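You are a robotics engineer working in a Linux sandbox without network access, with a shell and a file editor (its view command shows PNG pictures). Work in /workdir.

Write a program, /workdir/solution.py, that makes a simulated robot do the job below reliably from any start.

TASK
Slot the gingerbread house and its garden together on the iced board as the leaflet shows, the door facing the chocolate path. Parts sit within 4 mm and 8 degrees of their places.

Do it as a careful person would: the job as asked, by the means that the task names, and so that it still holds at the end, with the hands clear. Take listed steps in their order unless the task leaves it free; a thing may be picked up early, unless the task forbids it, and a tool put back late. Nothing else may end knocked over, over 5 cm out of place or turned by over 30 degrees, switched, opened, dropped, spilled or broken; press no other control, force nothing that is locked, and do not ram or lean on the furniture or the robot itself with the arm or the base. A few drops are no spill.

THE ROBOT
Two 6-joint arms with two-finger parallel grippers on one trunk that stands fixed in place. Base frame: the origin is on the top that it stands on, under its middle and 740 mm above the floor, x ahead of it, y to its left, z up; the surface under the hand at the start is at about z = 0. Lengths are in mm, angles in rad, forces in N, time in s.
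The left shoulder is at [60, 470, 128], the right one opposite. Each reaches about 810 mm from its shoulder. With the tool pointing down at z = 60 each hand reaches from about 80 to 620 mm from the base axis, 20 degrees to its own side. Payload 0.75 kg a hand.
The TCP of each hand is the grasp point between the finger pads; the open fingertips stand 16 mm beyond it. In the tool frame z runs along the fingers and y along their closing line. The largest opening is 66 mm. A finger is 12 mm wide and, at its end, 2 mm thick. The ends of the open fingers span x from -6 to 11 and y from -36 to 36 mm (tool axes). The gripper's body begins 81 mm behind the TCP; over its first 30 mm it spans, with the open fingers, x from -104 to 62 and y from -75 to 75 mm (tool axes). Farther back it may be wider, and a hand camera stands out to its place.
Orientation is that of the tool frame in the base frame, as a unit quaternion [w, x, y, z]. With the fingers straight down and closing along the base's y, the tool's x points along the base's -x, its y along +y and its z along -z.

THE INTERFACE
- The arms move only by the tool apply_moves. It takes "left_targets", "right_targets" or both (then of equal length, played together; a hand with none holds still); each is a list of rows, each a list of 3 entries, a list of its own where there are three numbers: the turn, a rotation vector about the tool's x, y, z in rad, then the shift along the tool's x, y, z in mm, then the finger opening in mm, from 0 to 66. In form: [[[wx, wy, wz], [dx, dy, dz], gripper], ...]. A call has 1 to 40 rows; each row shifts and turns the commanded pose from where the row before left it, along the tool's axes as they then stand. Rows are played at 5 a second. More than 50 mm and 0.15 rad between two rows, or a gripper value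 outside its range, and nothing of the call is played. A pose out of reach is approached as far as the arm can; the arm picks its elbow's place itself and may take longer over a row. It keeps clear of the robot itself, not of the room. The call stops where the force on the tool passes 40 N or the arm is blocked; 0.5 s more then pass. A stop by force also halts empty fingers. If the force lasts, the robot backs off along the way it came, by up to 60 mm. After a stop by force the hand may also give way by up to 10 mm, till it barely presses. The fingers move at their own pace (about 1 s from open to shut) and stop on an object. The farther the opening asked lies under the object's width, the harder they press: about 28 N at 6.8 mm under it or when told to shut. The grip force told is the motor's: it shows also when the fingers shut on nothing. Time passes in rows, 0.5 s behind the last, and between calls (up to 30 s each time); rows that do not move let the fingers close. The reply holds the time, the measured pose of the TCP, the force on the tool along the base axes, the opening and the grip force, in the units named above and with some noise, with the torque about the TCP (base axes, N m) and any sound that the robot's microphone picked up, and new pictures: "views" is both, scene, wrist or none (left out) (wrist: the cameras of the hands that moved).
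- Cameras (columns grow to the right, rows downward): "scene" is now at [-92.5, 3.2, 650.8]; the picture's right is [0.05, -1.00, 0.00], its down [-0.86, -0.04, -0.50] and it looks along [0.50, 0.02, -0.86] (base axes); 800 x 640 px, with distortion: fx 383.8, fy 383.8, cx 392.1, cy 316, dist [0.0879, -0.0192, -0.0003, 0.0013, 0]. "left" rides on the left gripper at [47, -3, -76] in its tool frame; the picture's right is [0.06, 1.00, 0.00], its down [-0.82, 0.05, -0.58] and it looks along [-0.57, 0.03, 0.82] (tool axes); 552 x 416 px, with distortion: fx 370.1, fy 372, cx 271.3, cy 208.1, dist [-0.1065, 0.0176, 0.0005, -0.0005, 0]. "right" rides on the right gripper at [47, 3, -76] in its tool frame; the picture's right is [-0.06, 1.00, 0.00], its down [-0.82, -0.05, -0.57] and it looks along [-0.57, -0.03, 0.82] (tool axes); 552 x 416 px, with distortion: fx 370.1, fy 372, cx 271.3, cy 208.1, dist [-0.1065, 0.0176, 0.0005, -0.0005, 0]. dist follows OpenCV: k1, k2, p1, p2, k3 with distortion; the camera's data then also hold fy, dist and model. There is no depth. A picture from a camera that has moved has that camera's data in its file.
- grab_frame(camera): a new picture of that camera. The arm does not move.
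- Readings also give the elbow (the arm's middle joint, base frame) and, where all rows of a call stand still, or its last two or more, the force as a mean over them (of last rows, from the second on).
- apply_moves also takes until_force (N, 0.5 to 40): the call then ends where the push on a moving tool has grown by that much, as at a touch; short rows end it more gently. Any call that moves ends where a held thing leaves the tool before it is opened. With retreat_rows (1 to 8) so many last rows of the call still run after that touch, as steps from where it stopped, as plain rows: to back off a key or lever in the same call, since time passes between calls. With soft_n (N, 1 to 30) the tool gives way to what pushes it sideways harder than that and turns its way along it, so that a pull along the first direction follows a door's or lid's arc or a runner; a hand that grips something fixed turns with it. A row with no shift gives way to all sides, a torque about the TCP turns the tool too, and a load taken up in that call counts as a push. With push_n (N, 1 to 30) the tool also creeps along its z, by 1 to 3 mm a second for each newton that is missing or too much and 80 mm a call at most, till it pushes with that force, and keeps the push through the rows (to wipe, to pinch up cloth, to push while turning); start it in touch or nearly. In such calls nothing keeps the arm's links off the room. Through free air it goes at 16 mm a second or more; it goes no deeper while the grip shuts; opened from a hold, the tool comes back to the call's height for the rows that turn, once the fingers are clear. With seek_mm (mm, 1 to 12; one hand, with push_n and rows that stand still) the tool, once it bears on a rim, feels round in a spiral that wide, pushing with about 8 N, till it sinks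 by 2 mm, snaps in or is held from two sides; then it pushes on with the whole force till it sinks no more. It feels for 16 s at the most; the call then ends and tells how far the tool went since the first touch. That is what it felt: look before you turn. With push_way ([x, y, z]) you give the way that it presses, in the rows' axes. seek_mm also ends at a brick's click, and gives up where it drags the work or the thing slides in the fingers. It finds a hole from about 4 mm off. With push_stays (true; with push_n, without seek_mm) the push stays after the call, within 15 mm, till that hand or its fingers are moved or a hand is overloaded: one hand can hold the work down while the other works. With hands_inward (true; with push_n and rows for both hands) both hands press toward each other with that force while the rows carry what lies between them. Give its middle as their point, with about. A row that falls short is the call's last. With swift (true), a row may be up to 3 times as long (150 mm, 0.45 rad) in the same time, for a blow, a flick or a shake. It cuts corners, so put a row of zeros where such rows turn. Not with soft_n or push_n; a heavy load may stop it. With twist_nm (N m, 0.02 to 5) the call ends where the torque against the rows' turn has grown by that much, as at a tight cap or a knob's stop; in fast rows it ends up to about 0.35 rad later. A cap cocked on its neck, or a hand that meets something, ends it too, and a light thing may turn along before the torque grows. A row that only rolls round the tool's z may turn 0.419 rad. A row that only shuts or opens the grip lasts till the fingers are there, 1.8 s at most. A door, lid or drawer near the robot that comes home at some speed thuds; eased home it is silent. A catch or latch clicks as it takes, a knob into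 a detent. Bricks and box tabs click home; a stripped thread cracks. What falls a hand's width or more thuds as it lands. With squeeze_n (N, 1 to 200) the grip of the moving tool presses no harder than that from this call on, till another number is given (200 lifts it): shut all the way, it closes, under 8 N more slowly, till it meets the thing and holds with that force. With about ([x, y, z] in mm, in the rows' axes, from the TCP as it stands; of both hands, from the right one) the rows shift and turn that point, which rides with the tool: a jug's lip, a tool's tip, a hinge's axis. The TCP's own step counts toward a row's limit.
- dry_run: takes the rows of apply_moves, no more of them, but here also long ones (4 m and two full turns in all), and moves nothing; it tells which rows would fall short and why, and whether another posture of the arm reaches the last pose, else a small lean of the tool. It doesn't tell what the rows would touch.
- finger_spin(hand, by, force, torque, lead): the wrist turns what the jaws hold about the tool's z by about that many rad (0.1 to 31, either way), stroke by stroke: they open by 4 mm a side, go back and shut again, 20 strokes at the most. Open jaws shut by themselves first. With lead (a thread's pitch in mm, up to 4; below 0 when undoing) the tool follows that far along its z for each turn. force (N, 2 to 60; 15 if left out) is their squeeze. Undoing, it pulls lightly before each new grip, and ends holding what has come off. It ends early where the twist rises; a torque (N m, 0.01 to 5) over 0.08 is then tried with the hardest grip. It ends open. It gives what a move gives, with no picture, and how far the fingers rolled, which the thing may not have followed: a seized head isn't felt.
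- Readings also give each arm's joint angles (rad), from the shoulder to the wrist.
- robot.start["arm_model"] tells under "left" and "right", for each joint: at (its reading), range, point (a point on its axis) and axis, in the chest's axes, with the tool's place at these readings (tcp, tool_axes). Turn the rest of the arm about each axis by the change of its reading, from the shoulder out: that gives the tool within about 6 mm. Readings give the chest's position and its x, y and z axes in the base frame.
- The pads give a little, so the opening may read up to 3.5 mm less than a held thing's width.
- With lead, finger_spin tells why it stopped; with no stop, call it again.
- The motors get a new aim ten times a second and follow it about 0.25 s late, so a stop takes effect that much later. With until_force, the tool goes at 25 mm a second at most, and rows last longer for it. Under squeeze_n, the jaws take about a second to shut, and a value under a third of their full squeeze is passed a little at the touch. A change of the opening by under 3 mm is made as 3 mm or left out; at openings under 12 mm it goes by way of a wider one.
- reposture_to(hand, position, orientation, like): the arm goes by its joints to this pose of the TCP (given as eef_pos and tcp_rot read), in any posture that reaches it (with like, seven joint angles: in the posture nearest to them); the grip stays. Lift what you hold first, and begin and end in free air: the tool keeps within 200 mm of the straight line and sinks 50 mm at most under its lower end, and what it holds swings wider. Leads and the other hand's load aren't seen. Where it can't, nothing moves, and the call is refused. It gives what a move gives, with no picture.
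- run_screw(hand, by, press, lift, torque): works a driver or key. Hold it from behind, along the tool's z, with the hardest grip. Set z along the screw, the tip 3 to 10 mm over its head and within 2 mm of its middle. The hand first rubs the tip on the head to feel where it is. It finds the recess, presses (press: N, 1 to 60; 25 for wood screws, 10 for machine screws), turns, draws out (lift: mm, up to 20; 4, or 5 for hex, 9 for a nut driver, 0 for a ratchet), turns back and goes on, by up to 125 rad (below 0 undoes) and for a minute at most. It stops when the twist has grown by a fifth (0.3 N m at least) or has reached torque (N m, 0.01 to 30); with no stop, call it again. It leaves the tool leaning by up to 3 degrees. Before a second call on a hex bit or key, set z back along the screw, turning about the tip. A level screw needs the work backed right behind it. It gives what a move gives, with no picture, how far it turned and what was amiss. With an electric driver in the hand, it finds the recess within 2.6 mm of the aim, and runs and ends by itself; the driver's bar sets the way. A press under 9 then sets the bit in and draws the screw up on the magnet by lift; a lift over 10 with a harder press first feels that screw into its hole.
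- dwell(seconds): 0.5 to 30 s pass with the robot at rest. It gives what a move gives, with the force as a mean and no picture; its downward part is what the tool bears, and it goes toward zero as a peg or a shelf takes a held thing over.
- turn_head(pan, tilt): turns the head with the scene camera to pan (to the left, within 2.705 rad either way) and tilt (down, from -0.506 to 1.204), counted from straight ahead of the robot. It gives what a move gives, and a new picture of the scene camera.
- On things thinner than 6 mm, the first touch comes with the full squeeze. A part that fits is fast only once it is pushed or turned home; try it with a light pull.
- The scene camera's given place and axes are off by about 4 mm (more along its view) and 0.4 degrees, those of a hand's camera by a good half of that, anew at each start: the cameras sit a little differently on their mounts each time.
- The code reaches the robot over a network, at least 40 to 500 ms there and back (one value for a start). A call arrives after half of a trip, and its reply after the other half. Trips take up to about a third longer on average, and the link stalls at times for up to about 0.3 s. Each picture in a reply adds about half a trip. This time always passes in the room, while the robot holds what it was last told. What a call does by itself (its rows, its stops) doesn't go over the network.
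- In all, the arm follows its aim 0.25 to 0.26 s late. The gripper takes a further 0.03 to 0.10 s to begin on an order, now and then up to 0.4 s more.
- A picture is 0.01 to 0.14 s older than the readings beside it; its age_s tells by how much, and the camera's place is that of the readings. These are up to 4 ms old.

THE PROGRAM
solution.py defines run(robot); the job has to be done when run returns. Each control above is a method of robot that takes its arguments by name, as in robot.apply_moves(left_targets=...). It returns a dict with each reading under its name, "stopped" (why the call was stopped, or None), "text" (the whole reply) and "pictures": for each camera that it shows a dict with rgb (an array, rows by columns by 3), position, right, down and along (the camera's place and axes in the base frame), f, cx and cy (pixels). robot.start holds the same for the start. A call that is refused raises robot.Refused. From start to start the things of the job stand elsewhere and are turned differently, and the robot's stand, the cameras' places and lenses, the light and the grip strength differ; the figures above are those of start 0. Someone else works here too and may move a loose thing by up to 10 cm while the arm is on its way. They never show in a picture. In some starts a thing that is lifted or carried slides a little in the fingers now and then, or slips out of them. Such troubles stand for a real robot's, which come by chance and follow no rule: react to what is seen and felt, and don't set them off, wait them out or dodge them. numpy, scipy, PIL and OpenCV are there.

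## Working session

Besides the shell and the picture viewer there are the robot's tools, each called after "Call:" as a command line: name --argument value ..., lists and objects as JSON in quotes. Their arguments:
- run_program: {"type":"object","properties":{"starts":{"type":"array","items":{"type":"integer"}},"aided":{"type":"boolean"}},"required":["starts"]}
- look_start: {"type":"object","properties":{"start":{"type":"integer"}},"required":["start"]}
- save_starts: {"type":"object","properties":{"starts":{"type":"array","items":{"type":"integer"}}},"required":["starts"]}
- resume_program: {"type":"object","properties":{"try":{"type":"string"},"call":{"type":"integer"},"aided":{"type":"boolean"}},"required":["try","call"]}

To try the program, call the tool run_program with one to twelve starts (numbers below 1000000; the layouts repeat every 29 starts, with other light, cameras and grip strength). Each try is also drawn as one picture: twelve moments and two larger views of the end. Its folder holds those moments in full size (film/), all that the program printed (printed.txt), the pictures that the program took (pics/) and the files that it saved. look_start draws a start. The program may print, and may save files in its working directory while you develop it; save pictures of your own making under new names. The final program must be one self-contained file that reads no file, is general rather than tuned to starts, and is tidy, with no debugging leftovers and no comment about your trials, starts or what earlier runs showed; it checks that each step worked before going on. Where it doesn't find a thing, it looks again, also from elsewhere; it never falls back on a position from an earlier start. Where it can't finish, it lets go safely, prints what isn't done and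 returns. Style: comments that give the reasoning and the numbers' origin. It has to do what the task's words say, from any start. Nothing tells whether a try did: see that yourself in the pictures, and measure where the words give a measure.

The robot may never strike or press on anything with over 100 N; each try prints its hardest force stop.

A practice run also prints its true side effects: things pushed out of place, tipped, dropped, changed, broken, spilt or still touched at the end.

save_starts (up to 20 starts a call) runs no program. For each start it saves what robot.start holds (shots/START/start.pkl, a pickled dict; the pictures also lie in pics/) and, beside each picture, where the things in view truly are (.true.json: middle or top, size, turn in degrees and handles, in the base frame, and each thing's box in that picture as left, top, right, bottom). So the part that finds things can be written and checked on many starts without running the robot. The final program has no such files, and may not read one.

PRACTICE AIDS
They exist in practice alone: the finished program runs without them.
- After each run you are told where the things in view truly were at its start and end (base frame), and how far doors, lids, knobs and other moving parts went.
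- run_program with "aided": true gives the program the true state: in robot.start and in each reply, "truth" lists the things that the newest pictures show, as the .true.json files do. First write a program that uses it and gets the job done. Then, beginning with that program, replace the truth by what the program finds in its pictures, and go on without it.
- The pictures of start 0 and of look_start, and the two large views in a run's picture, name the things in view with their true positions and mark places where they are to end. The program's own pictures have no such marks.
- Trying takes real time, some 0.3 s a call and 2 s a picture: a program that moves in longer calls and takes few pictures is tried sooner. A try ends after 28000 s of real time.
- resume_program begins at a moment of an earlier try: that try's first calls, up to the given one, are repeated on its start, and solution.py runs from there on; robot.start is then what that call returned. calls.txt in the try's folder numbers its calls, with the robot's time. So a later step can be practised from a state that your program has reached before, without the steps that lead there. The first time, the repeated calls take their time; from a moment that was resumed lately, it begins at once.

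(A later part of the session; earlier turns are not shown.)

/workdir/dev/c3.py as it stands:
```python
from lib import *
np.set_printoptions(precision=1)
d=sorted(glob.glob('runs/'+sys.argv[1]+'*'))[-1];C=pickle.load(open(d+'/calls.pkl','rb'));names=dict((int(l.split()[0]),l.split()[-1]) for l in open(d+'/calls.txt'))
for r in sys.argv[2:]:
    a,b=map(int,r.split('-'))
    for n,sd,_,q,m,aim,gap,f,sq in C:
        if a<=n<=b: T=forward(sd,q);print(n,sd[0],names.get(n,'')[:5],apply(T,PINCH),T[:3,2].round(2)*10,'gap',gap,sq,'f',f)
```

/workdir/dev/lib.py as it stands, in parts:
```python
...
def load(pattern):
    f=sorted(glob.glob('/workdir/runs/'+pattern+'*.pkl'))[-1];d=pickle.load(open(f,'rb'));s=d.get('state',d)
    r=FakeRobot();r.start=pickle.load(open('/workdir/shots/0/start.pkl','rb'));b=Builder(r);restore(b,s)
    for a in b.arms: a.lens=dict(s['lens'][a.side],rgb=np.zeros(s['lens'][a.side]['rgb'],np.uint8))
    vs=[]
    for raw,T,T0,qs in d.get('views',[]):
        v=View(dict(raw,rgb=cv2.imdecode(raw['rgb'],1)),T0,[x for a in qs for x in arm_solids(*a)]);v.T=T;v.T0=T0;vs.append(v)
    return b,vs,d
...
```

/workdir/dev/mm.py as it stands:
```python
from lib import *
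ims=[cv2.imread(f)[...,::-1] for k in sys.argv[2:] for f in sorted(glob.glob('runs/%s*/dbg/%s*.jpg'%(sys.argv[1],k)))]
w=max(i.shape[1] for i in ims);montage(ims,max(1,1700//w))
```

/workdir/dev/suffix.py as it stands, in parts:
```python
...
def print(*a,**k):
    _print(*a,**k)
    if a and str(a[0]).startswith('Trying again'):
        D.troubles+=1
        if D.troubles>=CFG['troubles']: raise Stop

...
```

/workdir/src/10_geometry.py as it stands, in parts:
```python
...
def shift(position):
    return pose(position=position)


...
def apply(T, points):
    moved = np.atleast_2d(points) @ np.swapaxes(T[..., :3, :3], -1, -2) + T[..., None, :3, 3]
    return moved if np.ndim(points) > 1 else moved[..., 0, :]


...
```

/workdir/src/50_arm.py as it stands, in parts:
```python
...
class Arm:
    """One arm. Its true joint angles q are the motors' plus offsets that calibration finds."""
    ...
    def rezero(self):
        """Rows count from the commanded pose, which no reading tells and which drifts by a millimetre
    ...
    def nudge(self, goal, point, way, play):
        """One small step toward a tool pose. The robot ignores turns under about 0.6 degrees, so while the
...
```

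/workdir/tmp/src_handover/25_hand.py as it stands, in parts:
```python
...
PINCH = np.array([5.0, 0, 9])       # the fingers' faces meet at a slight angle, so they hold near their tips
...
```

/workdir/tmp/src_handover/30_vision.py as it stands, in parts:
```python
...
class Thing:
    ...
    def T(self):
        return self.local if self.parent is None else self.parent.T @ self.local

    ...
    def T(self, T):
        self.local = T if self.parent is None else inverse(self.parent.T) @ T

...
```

```bash
cd /workdir && cat src/60_plan.py
```

```text
# --------------------------------------------------------------------------- keeping clear

FAR = 40.0      # gaps wider than this are all alike


def post(x, y, radius, height):
    return Solid((x - radius, -height, y - radius), (x + radius, 0, y + radius), [circle(x, y, radius)]), FLAT


# The table, the trunk, and the room's wall, which stands about 130 mm to the left of the left shoulder.
FURNITURE = [(Solid((-900, -900, -300), (900, 900, 0)), np.eye(4)), post(-30, 0, 60, 700),
             (Solid((-900, 585, 0), (900, 900, 900)), np.eye(4))]
SHOULDER_ZONES = [post(x, y, 115, 450) for x, y, _ in SHOULDER.values()]       # the robot refuses a hand in there


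def gaps(points, radii, solids):
    """For each set of balls, the narrowest gap to any of the solids."""
    result = np.full(len(points), FAR)
    low, high = points.min(1) - np.max(radii), points.max(1) + np.max(radii)
    for solid, T in solids:
        centre, half = T[:3, :3] @ solid.middle + T[:3, 3], np.abs(T[:3, :3]) @ solid.half
        near = norm(np.maximum(np.maximum(low - centre, centre - high) - half, 0)) < np.maximum(result, 1e-9)
        if near.any():
            local = (points[near] - T[:3, 3]) @ T[:3, :3]
            result[near] = np.minimum(result[near], (solid.distance(local) - radii).min(1))
    return result


def clearance(side, q, opening, solids, cargo=None):
    """For each set of joint angles, how near the arm comes to anything; cargo are points in the tool's axes."""
    *frames, tool = links(side, q)
    limbs = np.concatenate([apply(frame, balls) for frame, balls in zip(frames, LINK_BALLS)], 1)
    result = gaps(limbs, LINK_RADIUS, solids + FURNITURE)
    hand = hand_at(tool, opening)
    solids, split = solids + FURNITURE + SHOULDER_ZONES, 2 * len(FINGER_BALLS)
    groups = [(hand[:, :split], HAND_BALLS[:split, 3]), (hand[:, split:], HAND_BALLS[split:, 3])]
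    for points, radii in groups + ([] if cargo is None else [(apply(tool, cargo), 1.0)]):
        result = np.minimum(result, gaps(points, radii, solids))
    return result


def plan_path(side, start, goal, gap_at, margin, random):
    """A path of straight lines in joint space that keeps margin; near its ends only what they keep themselves.
    It is the shortest way through a cloud of poses, whose lines are checked only when they are wanted."""
    ends = np.array([start, goal])
    end_gaps = gap_at(ends)

    def clear(q):
        away = norm((q[:, None] - ends) * LEVER)
        return gap_at(q) >= np.minimum(margin, (end_gaps - 1 + margin / 100 * away).min(1))

    def line_clear(a, b):
        distance, turn = extent(side, a, b)
        q = np.linspace(a, b, int((distance + 130 * turn) / 12) + 3)[1:-1]
        return clear(q[len(q) // 8::4]).all() and clear(q).all()

    if line_clear(start, goal):
        return [start, goal]
    nodes, checked = ends, {(0, 1): False}
    tools, between = forward(side, ends)[:, None], forward(side, np.linspace(start, goal, 6)[1:-1])[:, None]
    steps = np.outer([30, 70, 130, 200], Z)
    fresh = np.concatenate([shift(steps) @ tools, tools @ shift(-steps), shift(steps) @ between]).reshape(-1, 4, 4)
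    fresh = solve_joints(side, fresh)
    for spread in (0.25, 0.45, 0.7):
        fresh = np.vstack([fresh, start + random.random((30, 1)) * (goal - start) + random.normal(0, spread, (30, 6))])
        fresh = np.clip(fresh, JOINT_LOW, JOINT_HIGH)
        nodes, fresh = np.vstack([nodes, fresh[clear(fresh)]]), fresh[:0]
        lengths = norm((nodes[:, None] - nodes) * LEVER) + 40
        for _ in range(60):
            for (i, j), good in checked.items():
                if not good:
                    lengths[i, j] = lengths[j, i] = 0
            came_from = dijkstra(lengths, indices=1, return_predecessors=True)[1]
            if came_from[0] < 0:
                break
            chain = [0]
            while chain[-1] != 1:
                chain.append(came_from[chain[-1]])
            for line in map(tuple, np.sort(np.column_stack([chain[:-1], chain[1:]]))):
                if line not in checked:
                    checked[line] = line_clear(*nodes[list(line)])
                if not checked[line]:
                    break
            else:
                return list(nodes[chain])
    return None


def viewpoints(arm, target, solids, distances, lowest):
    """Joint angles from which the arm's camera faces target, from all round and at least lowest degrees up.
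    The target lies 22 degrees off the tool's axis, in the part of the picture that the fingers leave free."""
    azimuth, elevation, distance = grid(np.arange(0, 360, 24), np.arange(lowest, 80, 16), distances).T
    rays = -(rot(Z, azimuth * DEG) @ rot(Y, -elevation * DEG))[:, :, 0]
    eyes = pose(axes_from(rays, Z), target - rays * distance[:, None])
    q = solve_joints(arm.side, eyes[:, None] @ spin(Z, np.arange(0, 360, 45)) @ spin(Y, 22) @ shift(-arm.camera[:3, 3]))
    effort = np.where(joint_room(q) > 0.05, norm((q - arm.q) * LEVER), np.inf)
    chosen = []
    for _ in range(3):      # the handiest roll that is clear
        rows = np.flatnonzero(np.isfinite(effort).any(1))
        best = effort[rows].argmin(1)
        good = clearance(arm.side, q[rows, best], 66, solids) >= min(arm.margin + 6, FAR)
        chosen += list(q[rows, best][good])
        effort[rows, best], effort[rows[good]] = np.inf, np.inf
    return np.reshape(chosen, (-1, 6))


# --------------------------------------------------------------------------- choosing grips
# A grip is the tool's pose in the part's axes, the width pinched, how far back
# along the tool the open fingers are clear of the part, and a cost.

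GRIP = np.dtype([("T", float, (4, 4)), ("width", float), ("back", float), ("cost", float)])
SPARE = 7.0         # the fingers need to open at least so much beyond the part
TILTS = np.r_[np.arange(0, 360, 15), -22.5, -11, -6, 6, 11, 22.5] - 90


def way_out(shape, grips):
    """Sets how far each grip has to back off, and tells which fit the part, both shut and on that way."""
    radii = np.where(HAND_SLIDE.any(1), 0, HAND_BALLS[:, 3] + 4)
    free = gaps(hand_at(grips["T"], grips["width"]), radii, shape.solids) > -1
    going, points = free.copy(), hand_at(grips["T"], grips["width"] + SPARE)
    for back in range(0, 121, 6):
        if going.any():
            gap = gaps(points[going] - back * grips["T"][going, None, :3, 2], radii, shape.solids)
            grips["back"][going], free[going] = back, gap > 1.5
            going[going] = (gap > 1.5) & (gap < 11)
    return free & ~going


@functools.cache
def all_grips(kind):
    """All round each pinch, most finely from above, and either way round."""
    grips = []
    for point, line, width, cost in kind.pinches:
        frames = pose(axes_from(line, Z if abs(line[2]) < 0.5 else X), point) @ spin(X, 90)
        frames = (frames @ spin(Y, TILTS))[:, None] @ spin(Z, [0, 180])
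        for T in frames.reshape(-1, 4, 4) @ shift(-PINCH):
            grips.append((T, width, 0, cost))
            # For a part that lies on the table, the fingertips may pass its middle by under 3 mm only.
            down = unit(np.cross(line, Z)) * np.sign(np.cross(line, Z) @ T[:3, 2])
            if kind.can_lie and width != 8 and down @ T[:3, 2] > 0.5:
                beyond = ((apply(T, FINGER_TIP) - point) @ down).max()
                grips.append((shift((2.7 - beyond) * down) @ T, width, 0, cost + 0.5))
    grips = np.array(grips, GRIP)
    grips = grips[way_out(kind.shape, grips)]
    grips["cost"] += grips["back"] / 100
    return grips


def reach_cost(side, kind, P, grips, slack=0.0):
    """The joint angles for holding a part at P by the grips, and a cost: for joints near their
    limits and for the twist that the part's weight puts on the pinch. Out of reach it is infinite."""
    tool = P @ grips["T"]
    q = solve_joints(side, tool)
    room = joint_room(q) + slack
    arm = apply(P, kind.shape.middle()) - apply(tool, PINCH)
    twisting = np.abs((np.cross(arm, Z) * tool[..., :3, 1]).sum(-1)) * kind.heft / 20
    return q, np.where(room > 0, 0.12 / (np.abs(room) + 0.05) + twisting, np.inf)


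def dock_cost(side, kind, P, lift, grips, solids, slack=0.0):
    """The cost of each grip for taking up or setting down a part at P: the open hand
    must be able to come and go along its own axis, and the shut one along lift."""
    q, cost = reach_cost(side, kind, P, grips, slack)
    tool, gap = shift(3 * kind.lies(P) * Z) @ P @ grips["T"], np.full(len(grips), FAR)     # fingertips may touch the ground
    for back, up in ((0, 0), (1, 0), (0, 1), (0.5, 0), (0, 0.5)):
        good = np.flatnonzero(np.isfinite(cost))
        if not len(good):
            break
        there = solve_joints(side, shift(up * lift) @ tool[good] @ shift(np.outer(-back * grips["back"][good], Z)))
        width = grips["width"][good]
        gap[good] = np.minimum(gap[good], clearance(side, there, width + (0 if up else SPARE), solids))
        fine = (joint_room(there) > -slack) & (np.abs(there - q[good]).max(1) < 0.9) & (gap[good] > 1 - 15 * slack)
        cost[good[~fine]] = np.inf
    return cost + 6 / (np.clip(gap, 0, 20) + 1)


# --------------------------------------------------------------------------- choosing routes
# Biscuit does not bear the squeeze of two hands at once. So where no single grip takes a part
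# to its place, it stops over in a free slot of the board or on the table and is taken anew.

HOVER = 18.0        # how far over its first touch a part is held to be looked at
STOPOVER = 3.0      # what that costs: as much as a very tight grip
Route = collections.namedtuple("Route", "cost side grip target")        # the whole cost, and the first leg
NO_ROUTE = Route(np.inf, None, None, None)


def lift_of(part):
    """The straight move that frees a part from where it rests."""
    return 28 * Z if part.place is None else (part.place.depth + HOVER) * part.T[:3, 2]


def place_costs(side, kind, goal, place, grips, solids, slack=0.0):
    """For each way round that the part can sit, the cost of each grip there."""
    return np.array([dock_cost(side, kind, goal @ turn, (place.depth + HOVER) * place.up(goal), grips, solids, slack)
                     for turn in kind.turns])


def flat_stops(room, part, firsts, lasts):
    """A few places on open table, or for a roof panel also on the board, that
    are in reach of the first grips, of the last ones, or of both."""
    kind, middle, board = part.kind, part.shape.middle(), room.board.solids()
    solids = solids_of(room.things(part, room.board)) + FURNITURE[1:] + SHOULDER_ZONES
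    spots = grid(np.arange(100, 560, 25), np.arange(-360, 361, 30), [0])
    if part.name == "roof panel":
        spots[(np.abs(apply(inverse(room.board.T), spots)[:, :2]) < (125, 95)).all(1), 2] = BOARD_TOP
    spots = spots[gaps(spots[:, None] + 20 * Z, 0, solids) > 25]
    frames = (shift(spots)[:, None] @ spin(Z, np.arange(0, 360, 30))).reshape(-1, 4, 4)
    rests = (np.array(kind.stable)[:, None] @ kind.turns @ shift(-middle)).reshape(-1, 4, 4)
    rests[:, 2, 3] -= apply(rests, part.shape.skin)[..., 2].min(1)

    def hope(rest, poses, side, grips):
        grips = grips[gaps(hand_at(rest @ grips["T"], grips["width"]), HAND_BALLS[:, 3], FURNITURE[:1]) > -1]
        grips = grips[np.argsort(grips["cost"])[:8]]
        return (reach_cost(side, kind, poses[:, None], grips)[1] + grips["cost"]).min(1, initial=99)

    poses, hopes = [], []
    for rest in rests:
        points = apply(frames @ rest, part.shape.skin[::1 + len(part.shape.skin) // 40])
        free = np.minimum(gaps(points, 0, solids), gaps(points, 0, board) + frames[:, 2, 3] * FAR)
        poses.append(frames[free > 10] @ rest)
        hopes.append([np.min([hope(rest, poses[-1], *option) for option in end.items()], 0) + 30 / free[free > 10]
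                      for end in (firsts, lasts)])
    poses, (first, last), chosen = np.concatenate(poses), np.hstack(hopes), set()
    for cost, count in ((first + last, 6), (first, 3), (last, 3)):
        order = np.argsort(cost)[:min(300, (cost < 99).sum())]
        chosen.update(order[unlike(poses[order], part.shape, 45, count)])
    return [Place(part.name, inverse(room.board.T) @ poses[k], 4, middle, flat=True) for k in chosen]


def find_route(room, part, place, aside=False):
    """The cheapest Route to the place; with aside, the cheapest that first lays the part on the table.
    A grip that has the part already is judged more leniently, so that a little play does not overturn the plan."""
    kind, solids, holder = part.kind, solids_of(room.things(part)), part.holder()
    grips = all_grips(kind)

    def docking(target, more=()):
        goal = target.goal(room.board)
        return np.array([place_costs(side, kind, goal, target, grips, solids + solids_of(more)).min(0) for side in SHOULDER])

    def first_leg(target, dock, onward):
        if holder:
            cost = place_costs(holder.side, kind, target.goal(room.board), target, holder.held_by(), solids, 0.06).min()
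            return Route(cost + onward, holder.side, holder.grip, target)
        arm, index = np.unravel_index((leaving + dock).argmin(), dock.shape)
        return Route((leaving + dock).min() + onward, list(SHOULDER)[arm], grips[index], target)

    def feasible(costs):
        options = {side: grips.copy() for side in SHOULDER}
        for side, cost in zip(SHOULDER, costs):
            options[side]["cost"] = cost
        return {side: option[np.isfinite(option["cost"])] for side, option in options.items()}

    arriving = docking(place, room.forerunners(place) if aside else ())
    if holder:
        firsts = {holder.side: holder.held_by()}
    else:
        leaving = np.array([dock_cost(side, kind, part.T, lift_of(part), grips, solids) for side in SHOULDER]) + grips["cost"]
        firsts = feasible(leaving)
    routes, stops, docks = [NO_ROUTE] + [first_leg(place, arriving, 0)] * (not aside), [], []
    # Stopovers are sought only while the best route costs more than any through them would.
    for flat, enough in ((False, 99 if holder else 6), (True, 99 if holder else 7 + 3 * (part.name not in LOOSE))):
        if min(route.cost for route in routes) < enough or not any(map(len, firsts.values())):
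            break
        stops += flat_stops(room, part, firsts, feasible(arriving + grips["cost"])) if flat else room.free_slots(part)
        docks += [docking(stop) for stop in stops[len(docks):]]
        if stops:
            # A biscuit that stands on its edge may topple, so that costs twice.
            fees = np.array([STOPOVER * (1 + (stop.flat and part.name not in LOOSE)) for stop in stops])
            legs = (np.array(docks)[:, None] + docks + grips["cost"]).min((2, 3))
            onward = fees + (docks + arriving + grips["cost"]).min((1, 2))
            for _ in range(2):
                onward = np.minimum(onward, fees + (legs + onward).min(1))
            routes += [first_leg(stop, dock, min(cost, 50) if aside else cost)
                       for stop, dock, cost in zip(stops, docks, onward) if stop.flat or not aside]
    return min(routes, key=lambda route: route.cost)
```

```bash
cd /workdir && grep -v '^$' runs/058_start7/printed.txt | awk '$1>=940 && $1<=1030' | grep -v "fitting\|identify\|find " | cut -c1-250 | head -30; ./py dev/c3.py 058_start7 965-1002; ls runs/058_start7/dbg | grep jpg | awk -F_ '$1>=940 && $1<=1030' | tr '\n' ' '
```

```text
 942 1669  931s    pin tree True  moved [-0.2 -0.3  0.1] [-0.6 -0.1  0.3] est-true [-0.5 -3.2 -0.4] tilt 0/0 yaw -1/179
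 942 1669  931s   measured 0.76/46 0.77/141 board 0.98/29 1.00/32 off goal [ 0.4 -1.1  0.3] [-0.4  0.1  0.1] miss 1.2 0.4 cams 1.3 2.3
 943 1670  932s  overview
 943 1670  940s  route snowman left 5.7 [ 0.  0. 78.] w8 z[-0.1  0.  -1. ] b36 ('via', False, array([201.5, -50.5,  14. ])) 8s
 943 1670  940s  TAKE left snowman [ 0.  0. 78.] w8 z[-0.1  0.  -1. ] b36
 945 1680  943s   pin snowman True 0.84/39 moved [-0.3 -0.2  0.1] [ 0.7  0.5 -2. ] est-true [-1.  -2.7 -0.4] tilt 1/0 yaw -100/-98
 986 1740  961s   shut left from 10.2/0 to 7.8/10
 989 1744  963s    !! left None ['heard: crash'] [0.1, 0.1, -6.4]
 992 1747  964s  INSERT left snowman [-112.  -45.   14.]
 999 1772  979s    pin snowman False 0.21/27 0.00/98 0.02/105 moved [-0.  0.  0.] [ 0. -0.  0.] est-true [ 14856.9 -14093.5  60780.6] tilt 0/1 yaw -1/-99
1001 1776  982s    pin snowman False 0.18/26 0.01/98 0.02/105 0.02/105 moved [0. 0. 0.] [-0. -0.  0.] est-true [ 14857.  -14093.5  60780.7] tilt 0/1 yaw -1/-99
1003 1780  985s    pin snowman False 0.15/26 0.01/98 0.01/106 0.01/105 0.02/105 moved [0. 0. 0.] [0. 0. 0.] est-true [ 14857.1 -14093.5  60780.9] tilt 0/1 yaw -1/-99
1003 1780  985s  RECOVER
1011 1806 1002s   in hand False [0.1 0.3 0.5] [-0. -0.  0.]
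1011 1806 1002s   LAY DOWN left
965 l dwell [248.5 247.8  86.9] [ 0.1  1.2 -9.9] gap 12.0 0.1 f [-0.9, 0.2, -2.3]
966 l apply [248.7 247.9  87.1] [ 0.1  1.2 -9.9] gap 10.4 0.0 f [-1.5, 0.7, -3.0]
967 l apply [248.8 247.9  87.2] [ 0.1  1.2 -9.9] gap 24.3 0.0 f [-1.6, 0.5, -3.0]
968 l dwell [248.9 247.9  87.5] [ 0.1  1.1 -9.9] gap 24.3 0.1 f [-1.1, 0.6, -3.7]
969 l apply [249.  247.7  87.6] [ 0.1  1.1 -9.9] gap 24.3 0.1 f [-1.2, 0.4, -2.8]
970 l apply [249.4 247.9  87.8] [ 0.1  1.1 -9.9] gap 12.5 0.1 f [-1.2, -0.1, -1.5]
971 l dwell [249.5 247.8  87.9] [ 0.1  1.1 -9.9] gap 11.0 0.1 f [1.1, -1.6, -0.2]
972 l apply [249.7 248.   88. ] [ 0.1  1.1 -9.9] gap 10.9 0.0 f [2.2, -2.1, 0.6]
973 l apply [249.7 247.9  88.1] [ 0.1  1.1 -9.9] gap 23.4 0.1 f [-0.7, 0.0, -1.8]
974 l dwell [249.8 247.9  88.3] [ 0.1  1.1 -9.9] gap 23.4 0.1 f [-0.3, 0.5, -0.4]
975 l apply [249.9 247.8  88.4] [ 0.1  1.1 -9.9] gap 23.4 0.1 f [-0.5, 0.6, -2.2]
976 l apply [250.4 248.1  88.4] [ 0.1  1.1 -9.9] gap 11.2 0.0 f [0.9, -0.7, -1.1]
977 l dwell [250.7 248.2  88.5] [ 0.2  1.1 -9.9] gap 11.4 0.1 f [1.3, -2.3, -1.5]
978 l apply [250.7 248.   88.6] [ 0.2  1.1 -9.9] gap 11.4 0.1 f [-0.7, -0.7, -2.0]
979 l apply [251.  248.1  88.7] [ 0.2  1.1 -9.9] gap 25.3 0.1 f [-0.8, 0.6, -1.2]
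980 l dwell [250.9 247.9  89. ] [ 0.2  1.1 -9.9] gap 25.3 0.0 f [-0.3, -0.1, -1.6]
981 l apply [251.1 247.9  89.1] [ 0.2  1.1 -9.9] gap 25.3 0.1 f [-1.0, 0.1, -2.6]
982 l apply [251.2 247.9  89.2] [ 0.2  1.1 -9.9] gap 10.2 0.1 f [-1.6, -0.2, -2.5]
983 l dwell [251.4 247.8  89.4] [ 0.2  1.1 -9.9] gap 10.2 0.1 f [-1.1, -0.4, -1.2]
984 l apply [251.4 247.9  89.6] [ 0.2  1.1 -9.9] gap 10.2 0.0 f [-3.4, 3.5, -3.5]
985 l apply [251.3 247.6  89.7] [ 0.2  1.1 -9.9] gap 7.8 10.4 f [0.3, 0.3, 0.1]
986 l dwell [251.3 247.5  89.8] [ 0.2  1.1 -9.9] gap 7.8 10.5 f [0.0, 0.9, 0.4]
987 l apply [250.8 247.4  96.7] [ 0.2  1.1 -9.9] gap 7.8 10.9 f [-0.2, 0.2, -7.9]
988 l apply [252.  247.2 105.1] [ 0.2  1.1 -9.9] gap 7.8 10.7 f [0.2, 0.0, -6.3]
989 l apply [252.2 246.8 111. ] [ 0.2  1.1 -9.9] gap 9.0 8.9 f [0.1, 0.1, -6.4]
990 l apply [251.2 247.3 113.7] [ 0.2  1.1 -9.9] gap 9.0 8.8 f [0.6, -0.7, -6.8]
991 l apply [251.3 247.5 115.8] [ 0.2  1.1 -9.9] gap 9.0 8.3 f [0.9, -2.9, -4.6]
992 l apply [251.5 247.5 117.8] [ 0.2  1.1 -9.9] gap 9.0 8.5 f [0.0, -0.5, -6.1]
993 r apply [ 295.4 -390.6  282.3] [ -0.   0. -10.] gap 65.8 0.0 f [2.1, 1.7, -4.8]
994 l apply [201.7 -53.9 123.7] [ 1.  -0.1 -9.9] gap 9.0 8.5 f [-2.6, 15.4, -2.8]
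995 l apply [201.7 -54.2 123.3] [ 1.  -0.1 -9.9] gap 9.0 9.0 f [2.6, -12.4, 3.2]
996 r apply [ 270.5 -125.6  150.7] [-4.3  4.7 -7.7] gap 65.8 0.1 f [1.4, 0.4, 3.7]
997 r apply [ 270.5 -125.6  150.6] [-4.3  4.7 -7.7] gap 65.8 0.0 f [-0.5, 0.2, -2.2]
998 r apply [ 279.5 -135.1  120.7] [-5.5  6.1 -5.6] gap 65.8 0.0 f [-0.3, 1.8, 3.1]
999 r apply [ 279.4 -135.8  120.2] [-5.5  6.1 -5.7] gap 65.8 0.1 f [-1.3, -1.1, -1.4]
1000 r apply [ 279.5 -135.6  120.4] [-5.5  6.1 -5.7] gap 65.8 0.0 f [-4.7, -2.5, -0.3]
1001 r apply [ 279.6 -135.6  120.6] [-5.5  6.1 -5.7] gap 65.8 0.1 f [1.0, 1.0, -0.3]
1002 r apply [ 279.7 -135.6  120.8] [-5.5  6.1 -5.7] gap 65.8 0.1 f [-3.5, -1.9, 0.1]
0942_056_pin_tree.jpg 0945_057_pin_snowman.jpg 0999_058_pin_snowman.jpg 1001_059_pin_snowman.jpg 1003_060_pin_snowman.jpg 
```

```bash
cd /workdir && ./py dev/c3.py 058_start7 945-964; ./py dev/mm.py 058_start7 0945 0999
```

```text
945 l apply [248.  244.1 128.2] [ 0.2  1.  -9.9] gap 25.4 0.2 f [1.0, 0.2, -0.9]
946 l repos [248.  244.  128.4] [ 0.2  1.  -9.9] gap 25.4 0.0 f [2.8, -2.5, 0.5]
947 l apply [246.4 243.8 128.7] [ 0.1  1.1 -9.9] gap 25.4 0.0 f [-3.5, 6.3, -3.3]
948 l apply [246.2 244.1 119.2] [ 0.1  1.1 -9.9] gap 25.4 0.1 f [0.0, -1.4, 5.0]
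949 l apply [246.9 244.3 115.7] [ 0.1  1.1 -9.9] gap 25.4 0.0 f [-0.2, -1.7, 4.4]
950 l apply [247.  244.8 111.6] [ 0.1  1.1 -9.9] gap 25.4 0.0 f [-0.5, -1.6, 4.8]
951 l apply [247.6 245.8 103.6] [ 0.1  1.1 -9.9] gap 25.4 0.0 f [-0.1, -1.1, 5.5]
952 l apply [246.8 246.6  97.9] [ 0.1  1.1 -9.9] gap 25.4 0.1 f [0.7, -1.1, 4.3]
953 l apply [247.1 246.7  93.2] [ 0.1  1.1 -9.9] gap 25.4 0.1 f [0.2, -1.5, 4.7]
954 l apply [247.2 246.6  90.2] [ 0.1  1.1 -9.9] gap 25.4 0.1 f [-0.1, -1.0, 4.4]
955 l apply [248.3 248.3  88. ] [ 0.1  1.1 -9.9] gap 25.4 0.0 f [1.9, -5.5, 2.0]
956 l apply [247.2 247.7  85.9] [ 0.1  1.2 -9.9] gap 25.4 0.1 f [-0.4, 1.3, 4.0]
957 l apply [246.8 247.7  85.7] [ 0.1  1.2 -9.9] gap 25.4 0.0 f [-2.9, 1.8, -3.4]
958 l apply [247.1 247.8  86. ] [ 0.1  1.2 -9.9] gap 10.6 0.0 f [-1.9, 2.2, -2.2]
959 l dwell [247.3 247.6  86.3] [ 0.1  1.2 -9.9] gap 10.6 0.0 f [-2.5, 2.1, -1.8]
960 l apply [247.4 247.5  86.4] [ 0.1  1.2 -9.9] gap 10.6 0.2 f [-1.2, 0.8, -2.7]
961 l apply [247.9 247.6  86.6] [ 0.1  1.2 -9.9] gap 24.5 0.1 f [1.2, -2.6, -0.5]
962 l dwell [247.9 247.6  86.6] [ 0.1  1.2 -9.9] gap 24.5 0.1 f [0.8, -1.4, 0.2]
963 l apply [247.9 247.5  86.6] [ 0.1  1.2 -9.9] gap 24.5 0.1 f [1.3, -1.3, -2.1]
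964 l apply [248.7 248.   86.8] [ 0.1  1.2 -9.9] gap 12.5 0.0 f [1.7, -2.8, -0.4]
```

View /workdir/tmp/m.png

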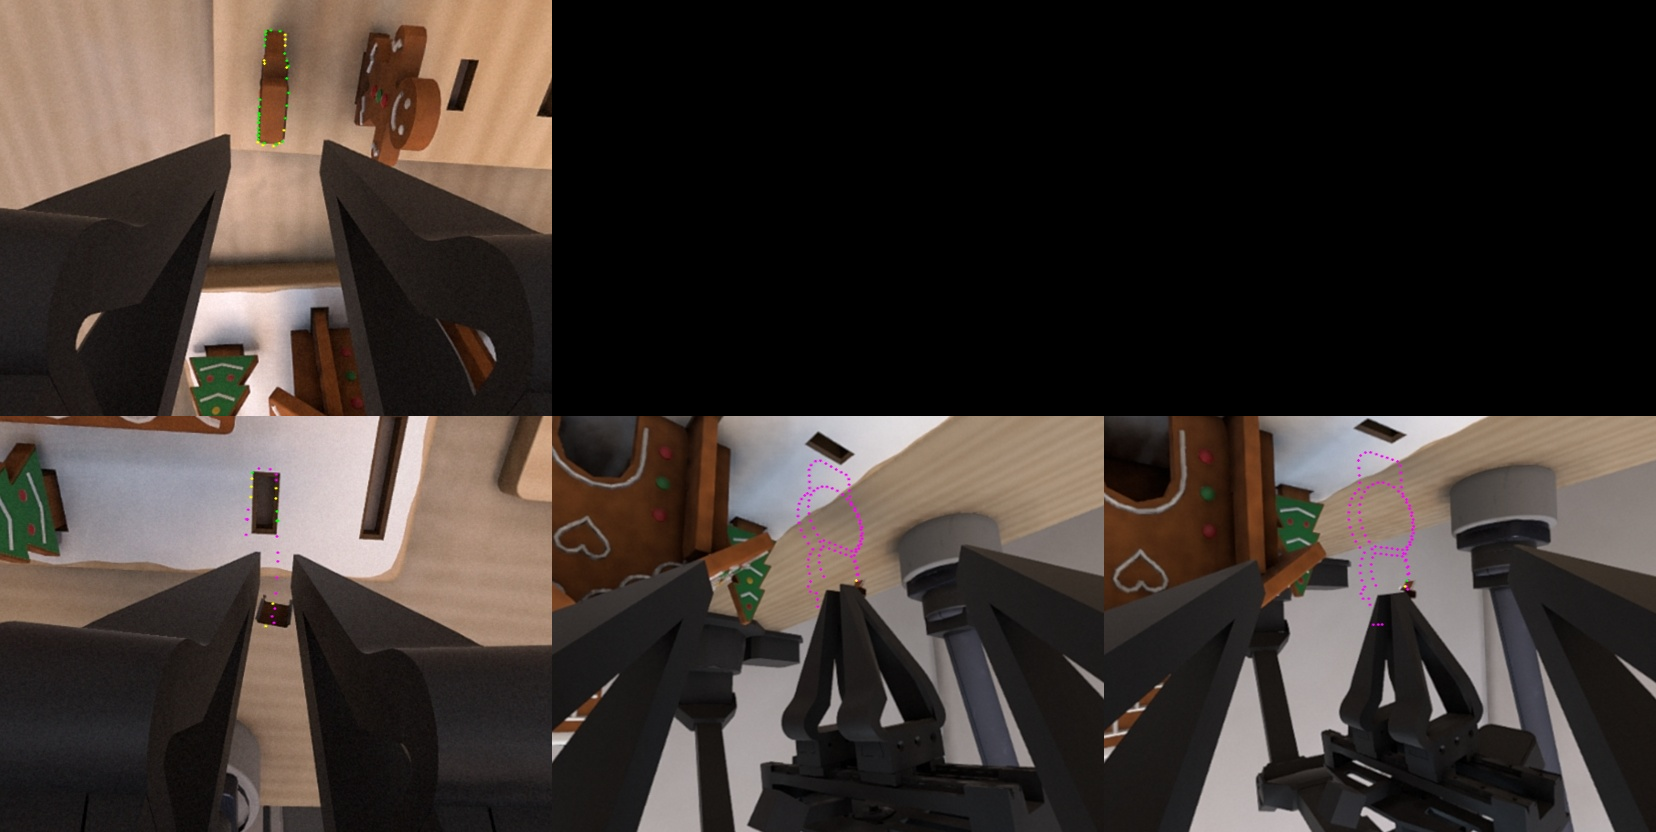

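```bash
cd /workdir && grep -n "def stand_shape" -A14 src/20_shapes.py; grep -n "def snowman_shape" -A12 src/20_shapes.py; grep -n "def fence_shape" -A12 src/20_shapes.py; cat src/25_hand.py; cat > solution.py <<'E'
import numpy as np
def run(robot):
    z0=None
    for i in range(22):
        r=robot.apply_moves(left_targets=[[[0,0,0],[0,0,-1.5],0]])
        p=np.array(r['left_eef_pos']);z0=z0 if z0 is not None else np.array(robot.start['left_eef_pos'])
        print(i,(p-z0).round(1),r['left_finger_gap'],r['left_finger_force'],r['left_ft_force'],r['stopped'],[l for l in r['text'].split('\n') if 'heard' in l])
E
```

```text
292:def stand_shape(x0, x1, y0, y1):
293-    """The rack or the tray: an 18 mm wooden slab, a little lighter than the shaded table round it."""
294-    shape = Shape().block((x0, y0, 0), (x1, y1, 18))
295-    shape.frame = FLAT
296-    corners = closed(rectangle(x0, x1, y0, y1))
297-    for a, b in zip(corners, corners[1:]):
298-        shape.paint([a + 12 * unit(b - a), b - 12 * unit(b - a)], WHITE, [-18])
299-    return shape
300-
301-
302-def leaflet_shape():
303-    """An A3 tent card that leans back by 30 degrees, with its title and its plan view printed dark."""
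304-    shape = Shape().block((-210, 0, 0), (210, 297, 257), side=[np.array([(0, 0), (297, 0), (148.5, 257)])])
305-    shape.frame = spin(X, -30)
306-    shape.paint(closed(rectangle(-210, 210, 0, 297)), WHITE, [-0.1])
235:def snowman_shape():
236-    shape = Shape().plate(mirrored([(12, 0)], arc(0, 34, 20.8, -54.8, 58, 10), arc(0, 62, 14.8, -30, 42, 6),
237-                                   [(15, 72), (15, 76.7), (9, 76.7), (9, 91)]))
238-    for radius, z, first, last in ((19.8, 34, -90, 50), (13.8, 62, -35, 45)):
239-        shape.paint(arc(0, z, radius, first, last, 12), WHITE)
240-        shape.paint(arc(0, z, radius, 180 - last, 180 - first, 12), WHITE)
241-    return shape.paint(closed(rectangle(-12.5, 12.5, 49.7, 53.3)), RED)
242-
243-
244-def man_shape():
245-    shape = Shape().plate(mirrored([(12, 0), (12, 12.3), (21.8, 12.3), (21.8, 20), (20, 22), (12.3, 41), (12.3, 52.3)],
246-                                   arc(21, 58.7, 6.3, -90, 90, 5), [(6, 65)], arc(0, 79.2, 12.3, -60, 90, 9)),
247-                          holes=[np.array([(-6, 20.5), (6, 20.5), (0, 30.5)])])
266:def fence_shape():
267-    tips = [(x, 42 if step % 2 else 50) for step, x in enumerate(np.arange(0, 37, 7.2))][::-1]
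268-    shape = Shape().plate(mirrored([(26, 0), (26, 12.3), (36, 12.3)], tips))
269-    for x in np.arange(-2, 3) * 14.4:
270-        shape.paint(closed(mirrored([(4.9, 14.5), (4.9, 42), (0, 47.3)]) + (x, 0)), WHITE)
271-    return shape
272-
273-
274-# The board's origin is on the table under its middle; the chocolate path runs toward -y.
275-BOARD_TOP, SLOT_DEPTH = 26.0, 12.0
276-BEVEL = 2.4                 # how far down a slot's mouth narrows, by 2 mm all round
277-
278-
# --------------------------------------------------------------------------- the robot's body
# Rows of z, x from, x to, y from, y to in the tool's axes, from the task's figures and from
# pictures that each hand took of the other. A finger's y counts from its inner face.

FINGER = [(16, 0, 10.5, 0, 2), (0, -6, 14, 0, 8.7), (-48, -30, 30, 0, 28), (-81, -30, 30, 0, 28)]
PALM = [[(-76, -30, 30, -75, 75), (-105, -30, 30, -75, 75)],        # the fingers' rail
        [(-77, 44, 62, -22, 22), (-100, 30, 66, -22, 22)],          # the camera
        [(-95, -100, -30, -22, 22), (-142, -118, -30, -22, 22)],    # the block opposite
        [(-105, -42, 30, -35, 35), (-165, -42, 30, -35, 35)]]       # the motor
PINCH = np.array([5.0, 0, 9])       # the fingers' faces meet at a slight angle, so they hold near their tips
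FINGER_TIP = np.array([(0, 0, 16), (10.5, 0, 16)])
LINK_RADIUS = 48.0


def loft(rows):
    """The solid for such rows, and balls (x, y, z, radius) on its skin: fine at the fingertips, coarser behind."""
    z, x0, x1, y0, y1 = np.array(rows, float)[::-1].T
    front, side = (np.column_stack([np.r_[b, a[::-1]], np.r_[z, z[::-1]]]) for a, b in ((x0, x1), (y0, y1)))
    solid = Solid((x0.min(), y0.min(), z[0]), (x1.max(), y1.max(), z[-1]), [front], [side])
    balls, height = [], z[-1]
    while True:
        spacing = min(3.5 + 0.12 * (16 - height), 16)
        a, b, c, d = (np.interp(height, z, v) for v in (x0, x1, y0, y1))
        layer = grid(np.linspace(a, b, round((b - a) / spacing + 0.4) + 1),
                     np.linspace(c, d, round((d - c) / spacing + 0.4) + 1), [height], [0.4 * (spacing - 3.5)])
        rim = np.isin(layer[:, 0], (a, b)) | np.isin(layer[:, 1], (c, d))
        balls.append(layer[rim | (height == z[-1])])
        if height == z[0]:
            return solid, np.vstack(balls)
        height = max(height - spacing, z[0])


FINGER_SOLID, FINGER_BALLS = loft(FINGER)
PALM_SOLIDS, PALM_BALLS = zip(*map(loft, PALM))
# The palm is known less well than the fingers, so its balls are 4 mm fatter.
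HAND_BALLS = np.vstack([FINGER_BALLS, FINGER_BALLS * (1, -1, 1, 1), np.vstack(PALM_BALLS) + (0, 0, 0, 4)])
HAND_SLIDE = np.outer(np.repeat([0.5, -0.5, 0], [len(FINGER_BALLS)] * 2 + [sum(map(len, PALM_BALLS))]), Y)
LINK_SOLIDS = [Solid((-40, -45, -30), (100, 45, 340)), Solid((-42, -45, -35), (42, 45, 335)),
               Solid((-42, -45, -35), (42, 45, 50))]
LINK_BALLS = [np.linspace(UPPER_ARM / 2, UPPER_ARM, 4), np.linspace(0 * Z, FOREARM * Z, 8)[1:], np.array([35 * Z])]


def hand_solids(tool, opening):
    fingers = [(FINGER_SOLID, tool @ np.diag([1., sense, 1, 1]) @ shift(opening / 2 * Y)) for sense in (1, -1)]
    return fingers + [(solid, tool) for solid in PALM_SOLIDS]


def hand_at(T, opening):
    """The middles of the hand's balls for each of these tool poses and openings."""
    return (HAND_BALLS[:, :3] + np.multiply.outer(opening, HAND_SLIDE)) @ np.swapaxes(T[:, :3, :3], 1, 2) + T[:, None, :3, 3]


def arm_solids(side, q, opening):
    *frames, tool = links(side, q)
    return list(zip(LINK_SOLIDS, frames)) + hand_solids(tool, opening)
```

Call:
resume_program --try "058_start7" --call 986

```text
start 7: the program ran to its end; ended at 1765 s after 22 calls; force stops 0; side effects: gb snowman broken; bit~0/0 is still touched; picture: runs/059_start7/film.png
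truly, at the start (base frame, mm): iced house board middle [315.0, -4.0, 13.0], turned -1.0 degrees; gingerbread side wall middle [313.0, 364.0, 54.0], turned -98.0 degrees; door gable middle [363.0, 357.0, 67.0], turned -98.0 degrees; gingerbread roof panel middle [265.0, -325.0, 32.0], turned 0.0 degrees; biscuit tree middle [397.0, 232.0, 56.0], turned -98.0 degrees; biscuit fence middle [415.0, -197.0, 33.0], turned -90.0 degrees; lollipop middle [310.0, -169.0, 45.0], turned -90.0 degrees; gingerbread side wall middle [264.0, 370.0, 54.0], turned -98.0 degrees; window gable middle [412.0, 351.0, 67.0], turned -98.0 degrees; gingerbread roof panel middle [385.0, -325.0, 32.0], turned 0.0 degrees; biscuit tree middle [347.0, 238.0, 56.0], turned -98.0 degrees; biscuit fence middle [365.0, -197.0, 33.0], turned -90.0 degrees; lollipop middle [268.0, -135.0, 11.0], turned -119.0 degrees; gingerbread chimney middle [483.0, -150.0, 19.0], turned 9.0 degrees; gingerbread man middle [297.0, 245.0, 54.0], turned -98.0 degrees; biscuit snowman middle [248.0, 251.0, 54.0], turned -98.0 degrees
truly, at the end (base frame, mm): iced house board middle [315.0, -4.0, 13.0], turned -1.0 degrees; gingerbread side wall middle [270.0, 31.0, 60.0], turned -91.0 degrees; door gable middle [314.0, -8.0, 85.0], turned 180.0 degrees; gingerbread roof panel middle [268.0, 31.0, 127.0], turned 179.0 degrees; biscuit tree middle [432.0, 54.0, 62.0], turned -1.0 degrees; biscuit fence middle [414.0, -229.0, 33.0], turned -92.0 degrees; lollipop middle [311.0, -202.0, 45.0], turned -92.0 degrees; gingerbread side wall middle [360.0, 31.0, 60.0], turned 89.0 degrees; window gable middle [315.0, 71.0, 85.0], turned -1.0 degrees; gingerbread roof panel middle [361.0, 31.0, 127.0], turned -1.0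 degrees; biscuit tree middle [200.0, 57.0, 62.0], turned 179.0 degrees; biscuit fence middle [364.0, -229.0, 33.0], turned -92.0 degrees; lollipop middle [275.0, -136.0, 5.0], turned -106.0 degrees; gingerbread chimney middle [315.0, 31.0, 165.0], turned 179.0 degrees; gingerbread man middle [298.0, 245.0, 54.0], turned -98.0 degrees; biscuit snowman middle [-14654.0, 14044.0, -60694.0], turned -99.0 degrees
0 [-0.3  0.   0. ] 7.8 11.1 [-1.5, 2.7, -4.4] None []
1 [-0.5  0.1  0.3] 7.8 10.4 [-1.7, 1.4, -4.3] None []
2 [-0.9  0.6  1.2] 7.8 10.9 [-0.5, 1.2, -4.7] None []
3 [-1.4  0.5  1.8] 7.8 10.5 [-0.7, 1.2, -5.4] None []
4 [-1.2  0.7  2.6] 7.8 10.3 [-0.4, 0.5, -6.1] None []
5 [-1.   0.1  4. ] 9.0 8.4 [-0.6, 0.4, -5.7] None ['heard: crash']
6 [-1.1  0.3  4.9] 9.0 9.0 [-0.3, -0.2, -6.6] None []
7 [-0.6 -0.2  6.7] 9.0 8.8 [0.6, 0.7, -5.8] None []
8 [-0.6 -0.5  8.3] 9.0 8.1 [0.2, -0.8, -6.6] None []
9 [-0.3 -0.8  9.3] 9.0 8.5 [0.1, -0.1, -6.1] None []
10 [-0.7 -0.3 11.2] 9.0 9.0 [0.9, -0.8, -6.4] None []
11 [-0.7 -0.8 12.2] 9.0 8.8 [0.0, 0.6, -6.1] None []
12 [-0.8 -0.8 13.9] 9.0 8.7 [1.3, 0.3, -5.9] None []
13 [-0.3 -1.4 15.6] 9.0 8.3 [0.4, -0.9, -6.0] None []
14 [-0.8 -0.6 17.1] 9.0 8.6 [0.1, -0.1, -6.0] None []
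15 [-1.2 -0.9 18.5] 9.0 8.5 [1.6, -0.3, -5.8] None []
16 [-0.9 -1.1 19.8] 9.0 8.6 [0.6, -0.9, -6.4] None []
17 [-1.  -1.  20.7] 9.0 8.3 [2.1, -0.2, -5.6] None []
18 [-1.1 -1.8 21.6] 9.0 8.6 [1.4, 1.1, -5.9] None []
19 [-1.  -2.1 22.8] 9.0 8.9 [0.4, 1.0, -6.8] None []
20 [-1.3 -1.9 25.2] 9.0 8.3 [-0.1, -0.1, -6.7] None []
21 [-1.4 -2.4 26.4] 9.0 8.5 [0.7, -0.6, -5.8] None []
```

```bash
cd /workdir && cat > solution.py <<'E'
import numpy as np
def run(robot):
    z0=np.array(robot.start['left_eef_pos'])
    def show(i,r):
        p=np.array(r['left_eef_pos'])
        print(i,r['t'],(p-z0).round(1),r['left_finger_gap'],r['left_finger_force'],r['left_ft_force'],r['stopped'],[l for l in r['text'].split('\n') if 'heard' in l])
    for i in range(6): show(i,robot.dwell(seconds=2))
    for i in range(8):
        r=robot.apply_moves(left_targets=[[[0,0,0],[0,0,-1.5],0]]);show(i,r)
E
```

```text
(no output)
```

Call:
resume_program --try "058_start7" --call 986

```text
start 7: the program ran to its end; ended at 1767 s after 14 calls; force stops 0; side effects: gb snowman broken; bit~0/0 is still touched; picture: runs/060_start7/film.png
truly, at the start (base frame, mm): iced house board middle [315.0, -4.0, 13.0], turned -1.0 degrees; gingerbread side wall middle [313.0, 364.0, 54.0], turned -98.0 degrees; door gable middle [363.0, 357.0, 67.0], turned -98.0 degrees; gingerbread roof panel middle [265.0, -325.0, 32.0], turned 0.0 degrees; biscuit tree middle [397.0, 232.0, 56.0], turned -98.0 degrees; biscuit fence middle [415.0, -197.0, 33.0], turned -90.0 degrees; lollipop middle [310.0, -169.0, 45.0], turned -90.0 degrees; gingerbread side wall middle [264.0, 370.0, 54.0], turned -98.0 degrees; window gable middle [412.0, 351.0, 67.0], turned -98.0 degrees; gingerbread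 roof panel middle [385.0, -325.0, 32.0], turned 0.0 degrees; biscuit tree middle [347.0, 238.0, 56.0], turned -98.0 degrees; biscuit fence middle [365.0, -197.0, 33.0], turned -90.0 degrees; lollipop middle [268.0, -135.0, 11.0], turned -119.0 degrees; gingerbread chimney middle [483.0, -150.0, 19.0], turned 9.0 degrees; gingerbread man middle [297.0, 245.0, 54.0], turned -98.0 degrees; biscuit snowman middle [248.0, 251.0, 54.0], turned -98.0 degrees
truly, at the end (base frame, mm): iced house board middle [315.0, -4.0, 13.0], turned -1.0 degrees; gingerbread side wall middle [270.0, 31.0, 60.0], turned -91.0 degrees; door gable middle [314.0, -8.0, 85.0], turned 180.0 degrees; gingerbread roof panel middle [268.0, 31.0, 127.0], turned 179.0 degrees; biscuit tree middle [432.0, 54.0, 62.0], turned -1.0 degrees; biscuit fence middle [414.0, -229.0, 33.0], turned -92.0 degrees; lollipop middle [311.0, -202.0, 45.0], turned -92.0 degrees; gingerbread side wall middle [360.0, 31.0, 60.0], turned 89.0 degrees; window gable middle [315.0, 71.0, 85.0], turned -1.0 degrees; gingerbread roof panel middle [361.0, 31.0, 127.0], turned -1.0 degrees; biscuit tree middle [200.0, 57.0, 62.0], turned 179.0 degrees; biscuit fence middle [364.0, -229.0, 33.0], turned -92.0 degrees; lollipop middle [275.0, -136.0, 5.0], turned -106.0 degrees; gingerbread chimney middle [315.0, 31.0, 165.0], turned 179.0 degrees; gingerbread man middle [298.0, 245.0, 54.0], turned -97.0 degrees; biscuit snowman middle [-14654.0, 14044.0, -60694.0], turned -99.0 degrees
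0 1743.2 [-0.1 -0.1  0. ] 7.8 10.7 [0.4, -0.8, -0.8] None []
1 1746.0 [-0.2 -0.1  0. ] 7.8 11.0 [-0.2, -1.7, 0.7] None []
2 1749.0 [-0.2 -0.2  0.1] 7.8 10.7 [0.6, -0.9, -0.4] None []
3 1751.8 [-0.3 -0.2  0.1] 7.8 11.4 [-0.2, -0.5, 0.0] None []
4 1754.7 [-0.3 -0.2  0.1] 7.8 10.4 [0.4, -0.1, 0.4] None []
5 1757.6 [-0.4 -0.2  0.2] 7.8 10.9 [-1.2, 0.0, -0.4] None []
0 1758.7 [-0.4 -0.2  0.2] 7.8 10.7 [-0.7, 0.6, -2.6] None []
1 1759.8 [-0.8  0.5  0.5] 7.8 10.2 [-1.4, 1.8, -4.5] None []
2 1760.9 [-1.1  1.   0.9] 7.8 10.5 [-1.2, 2.5, -4.3] None []
3 1762.0 [-1.1  0.7  2. ] 7.8 10.7 [0.2, 2.2, -5.9] None []
4 1763.7 [-0.8 -0.1  3.6] 9.0 7.7 [0.6, 0.0, -5.4] None ['heard: crash']
5 1764.8 [-1.   0.2  4.1] 9.0 8.3 [-1.0, 1.1, -5.7] None []
6 1765.9 [-1.1  0.4  4.9] 9.0 8.6 [0.3, -0.8, -5.3] None []
7 1767.0 [-0.8 -0.3  6.8] 9.0 9.2 [0.6, -0.1, -5.7] None []
```

```bash
cd /workdir && cat mx2.sh; cat > tmp/x.py <<'E'
import pickle
np.set_printoptions(suppress=True,precision=1,linewidth=200)
def run(robot):
    robot.start['pictures']=pickle.load(open('/workdir/shots/0/start.pkl','rb'))['pictures']
    arms=[];a=Arm(robot,'left',arms);arms.append(a);a.opening=0.
    T0=a.T.copy();y=T0[:3,1]*np.sign(T0[0,1]);print('across',y)
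    _c=a.call
    def call(c,**k):
        r=_c(c,**k);d=apply(a.T,PINCH)-apply(T0,PINCH)
        print('%.1f up %.1f'%(d@y,d[2]),a.gap,a.squeeze,r['left_ft_force'],[l for l in r['text'].split('\n') if 'heard' in l])
        if 'heard' in r['text']: raise KeyError
        return r
    a.call=call
    try:
        a.rezero()
        def to(s,u,n=2):
            for _ in range(n): a.nudge(shift(s*y+u*Z)@T0,PINCH,Z,1.5)
        for s in (-2,-4.5): to(s,0)
        print('lift');to(-4.5,3);to(-4.5,6);to(-4.5,0)
        print('other side')
        for s in np.arange(-6,-16,-1.): to(s,0,1);to(s,2,1)
    except KeyError: pass
E
./mx2.sh
```

```text
#!/bin/bash
cd /workdir; cat src/[1-7]*.py > solution.py; cat tmp/x.py >> solution.py; python3 -c "import ast;ast.parse(open('solution.py').read())"
```

Call:
resume_program --try "058_start7" --call 986

```text
start 7: the program ran to its end; ended at 1745 s after 4 calls; force stops 0; side effects: gb snowman broken; bit~0/0 is still touched; picture: runs/061_start7/film.png
truly, at the start (base frame, mm): iced house board middle [315.0, -4.0, 13.0], turned -1.0 degrees; gingerbread side wall middle [313.0, 364.0, 54.0], turned -98.0 degrees; door gable middle [363.0, 357.0, 67.0], turned -98.0 degrees; gingerbread roof panel middle [265.0, -325.0, 32.0], turned 0.0 degrees; biscuit tree middle [397.0, 232.0, 56.0], turned -98.0 degrees; biscuit fence middle [415.0, -197.0, 33.0], turned -90.0 degrees; lollipop middle [310.0, -169.0, 45.0], turned -90.0 degrees; gingerbread side wall middle [264.0, 370.0, 54.0], turned -98.0 degrees; window gable middle [412.0, 351.0, 67.0], turned -98.0 degrees; gingerbread roof panel middle [385.0, -325.0, 32.0], turned 0.0 degrees; biscuit tree middle [347.0, 238.0, 56.0], turned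 -98.0 degrees; biscuit fence middle [365.0, -197.0, 33.0], turned -90.0 degrees; lollipop middle [268.0, -135.0, 11.0], turned -119.0 degrees; gingerbread chimney middle [483.0, -150.0, 19.0], turned 9.0 degrees; gingerbread man middle [297.0, 245.0, 54.0], turned -98.0 degrees; biscuit snowman middle [248.0, 251.0, 54.0], turned -98.0 degrees
truly, at the end (base frame, mm): iced house board middle [315.0, -4.0, 13.0], turned -1.0 degrees; gingerbread side wall middle [270.0, 31.0, 60.0], turned -91.0 degrees; door gable middle [314.0, -8.0, 85.0], turned 180.0 degrees; gingerbread roof panel middle [268.0, 31.0, 127.0], turned 179.0 degrees; biscuit tree middle [432.0, 54.0, 62.0], turned -1.0 degrees; biscuit fence middle [414.0, -229.0, 33.0], turned -92.0 degrees; lollipop middle [311.0, -202.0, 45.0], turned -92.0 degrees; gingerbread side wall middle [360.0, 31.0, 60.0], turned 89.0 degrees; window gable middle [315.0, 71.0, 85.0], turned -1.0 degrees; gingerbread roof panel middle [361.0, 31.0, 127.0], turned -1.0 degrees; biscuit tree middle [200.0, 57.0, 62.0], turned 179.0 degrees; biscuit fence middle [364.0, -229.0, 33.0], turned -92.0 degrees; lollipop middle [275.0, -136.0, 5.0], turned -106.0 degrees; gingerbread chimney middle [315.0, 31.0, 165.0], turned 179.0 degrees; gingerbread man middle [298.0, 245.0, 54.0], turned -98.0 degrees; biscuit snowman middle [-14655.0, 14044.0, -60694.0], turned -99.0 degrees
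across [ 1.  -0.2  0. ]
-0.1 up -0.0 7.8 11.1 [0.6, -1.0, -0.8] []
-1.8 up 0.6 7.8 10.4 [5.2, -8.0, -0.2] []
-2.2 up 0.6 7.8 10.8 [0.5, -1.7, 0.6] []
-3.5 up 0.6 9.0 8.6 [5.3, -7.0, -1.0] ['heard: crash']
```

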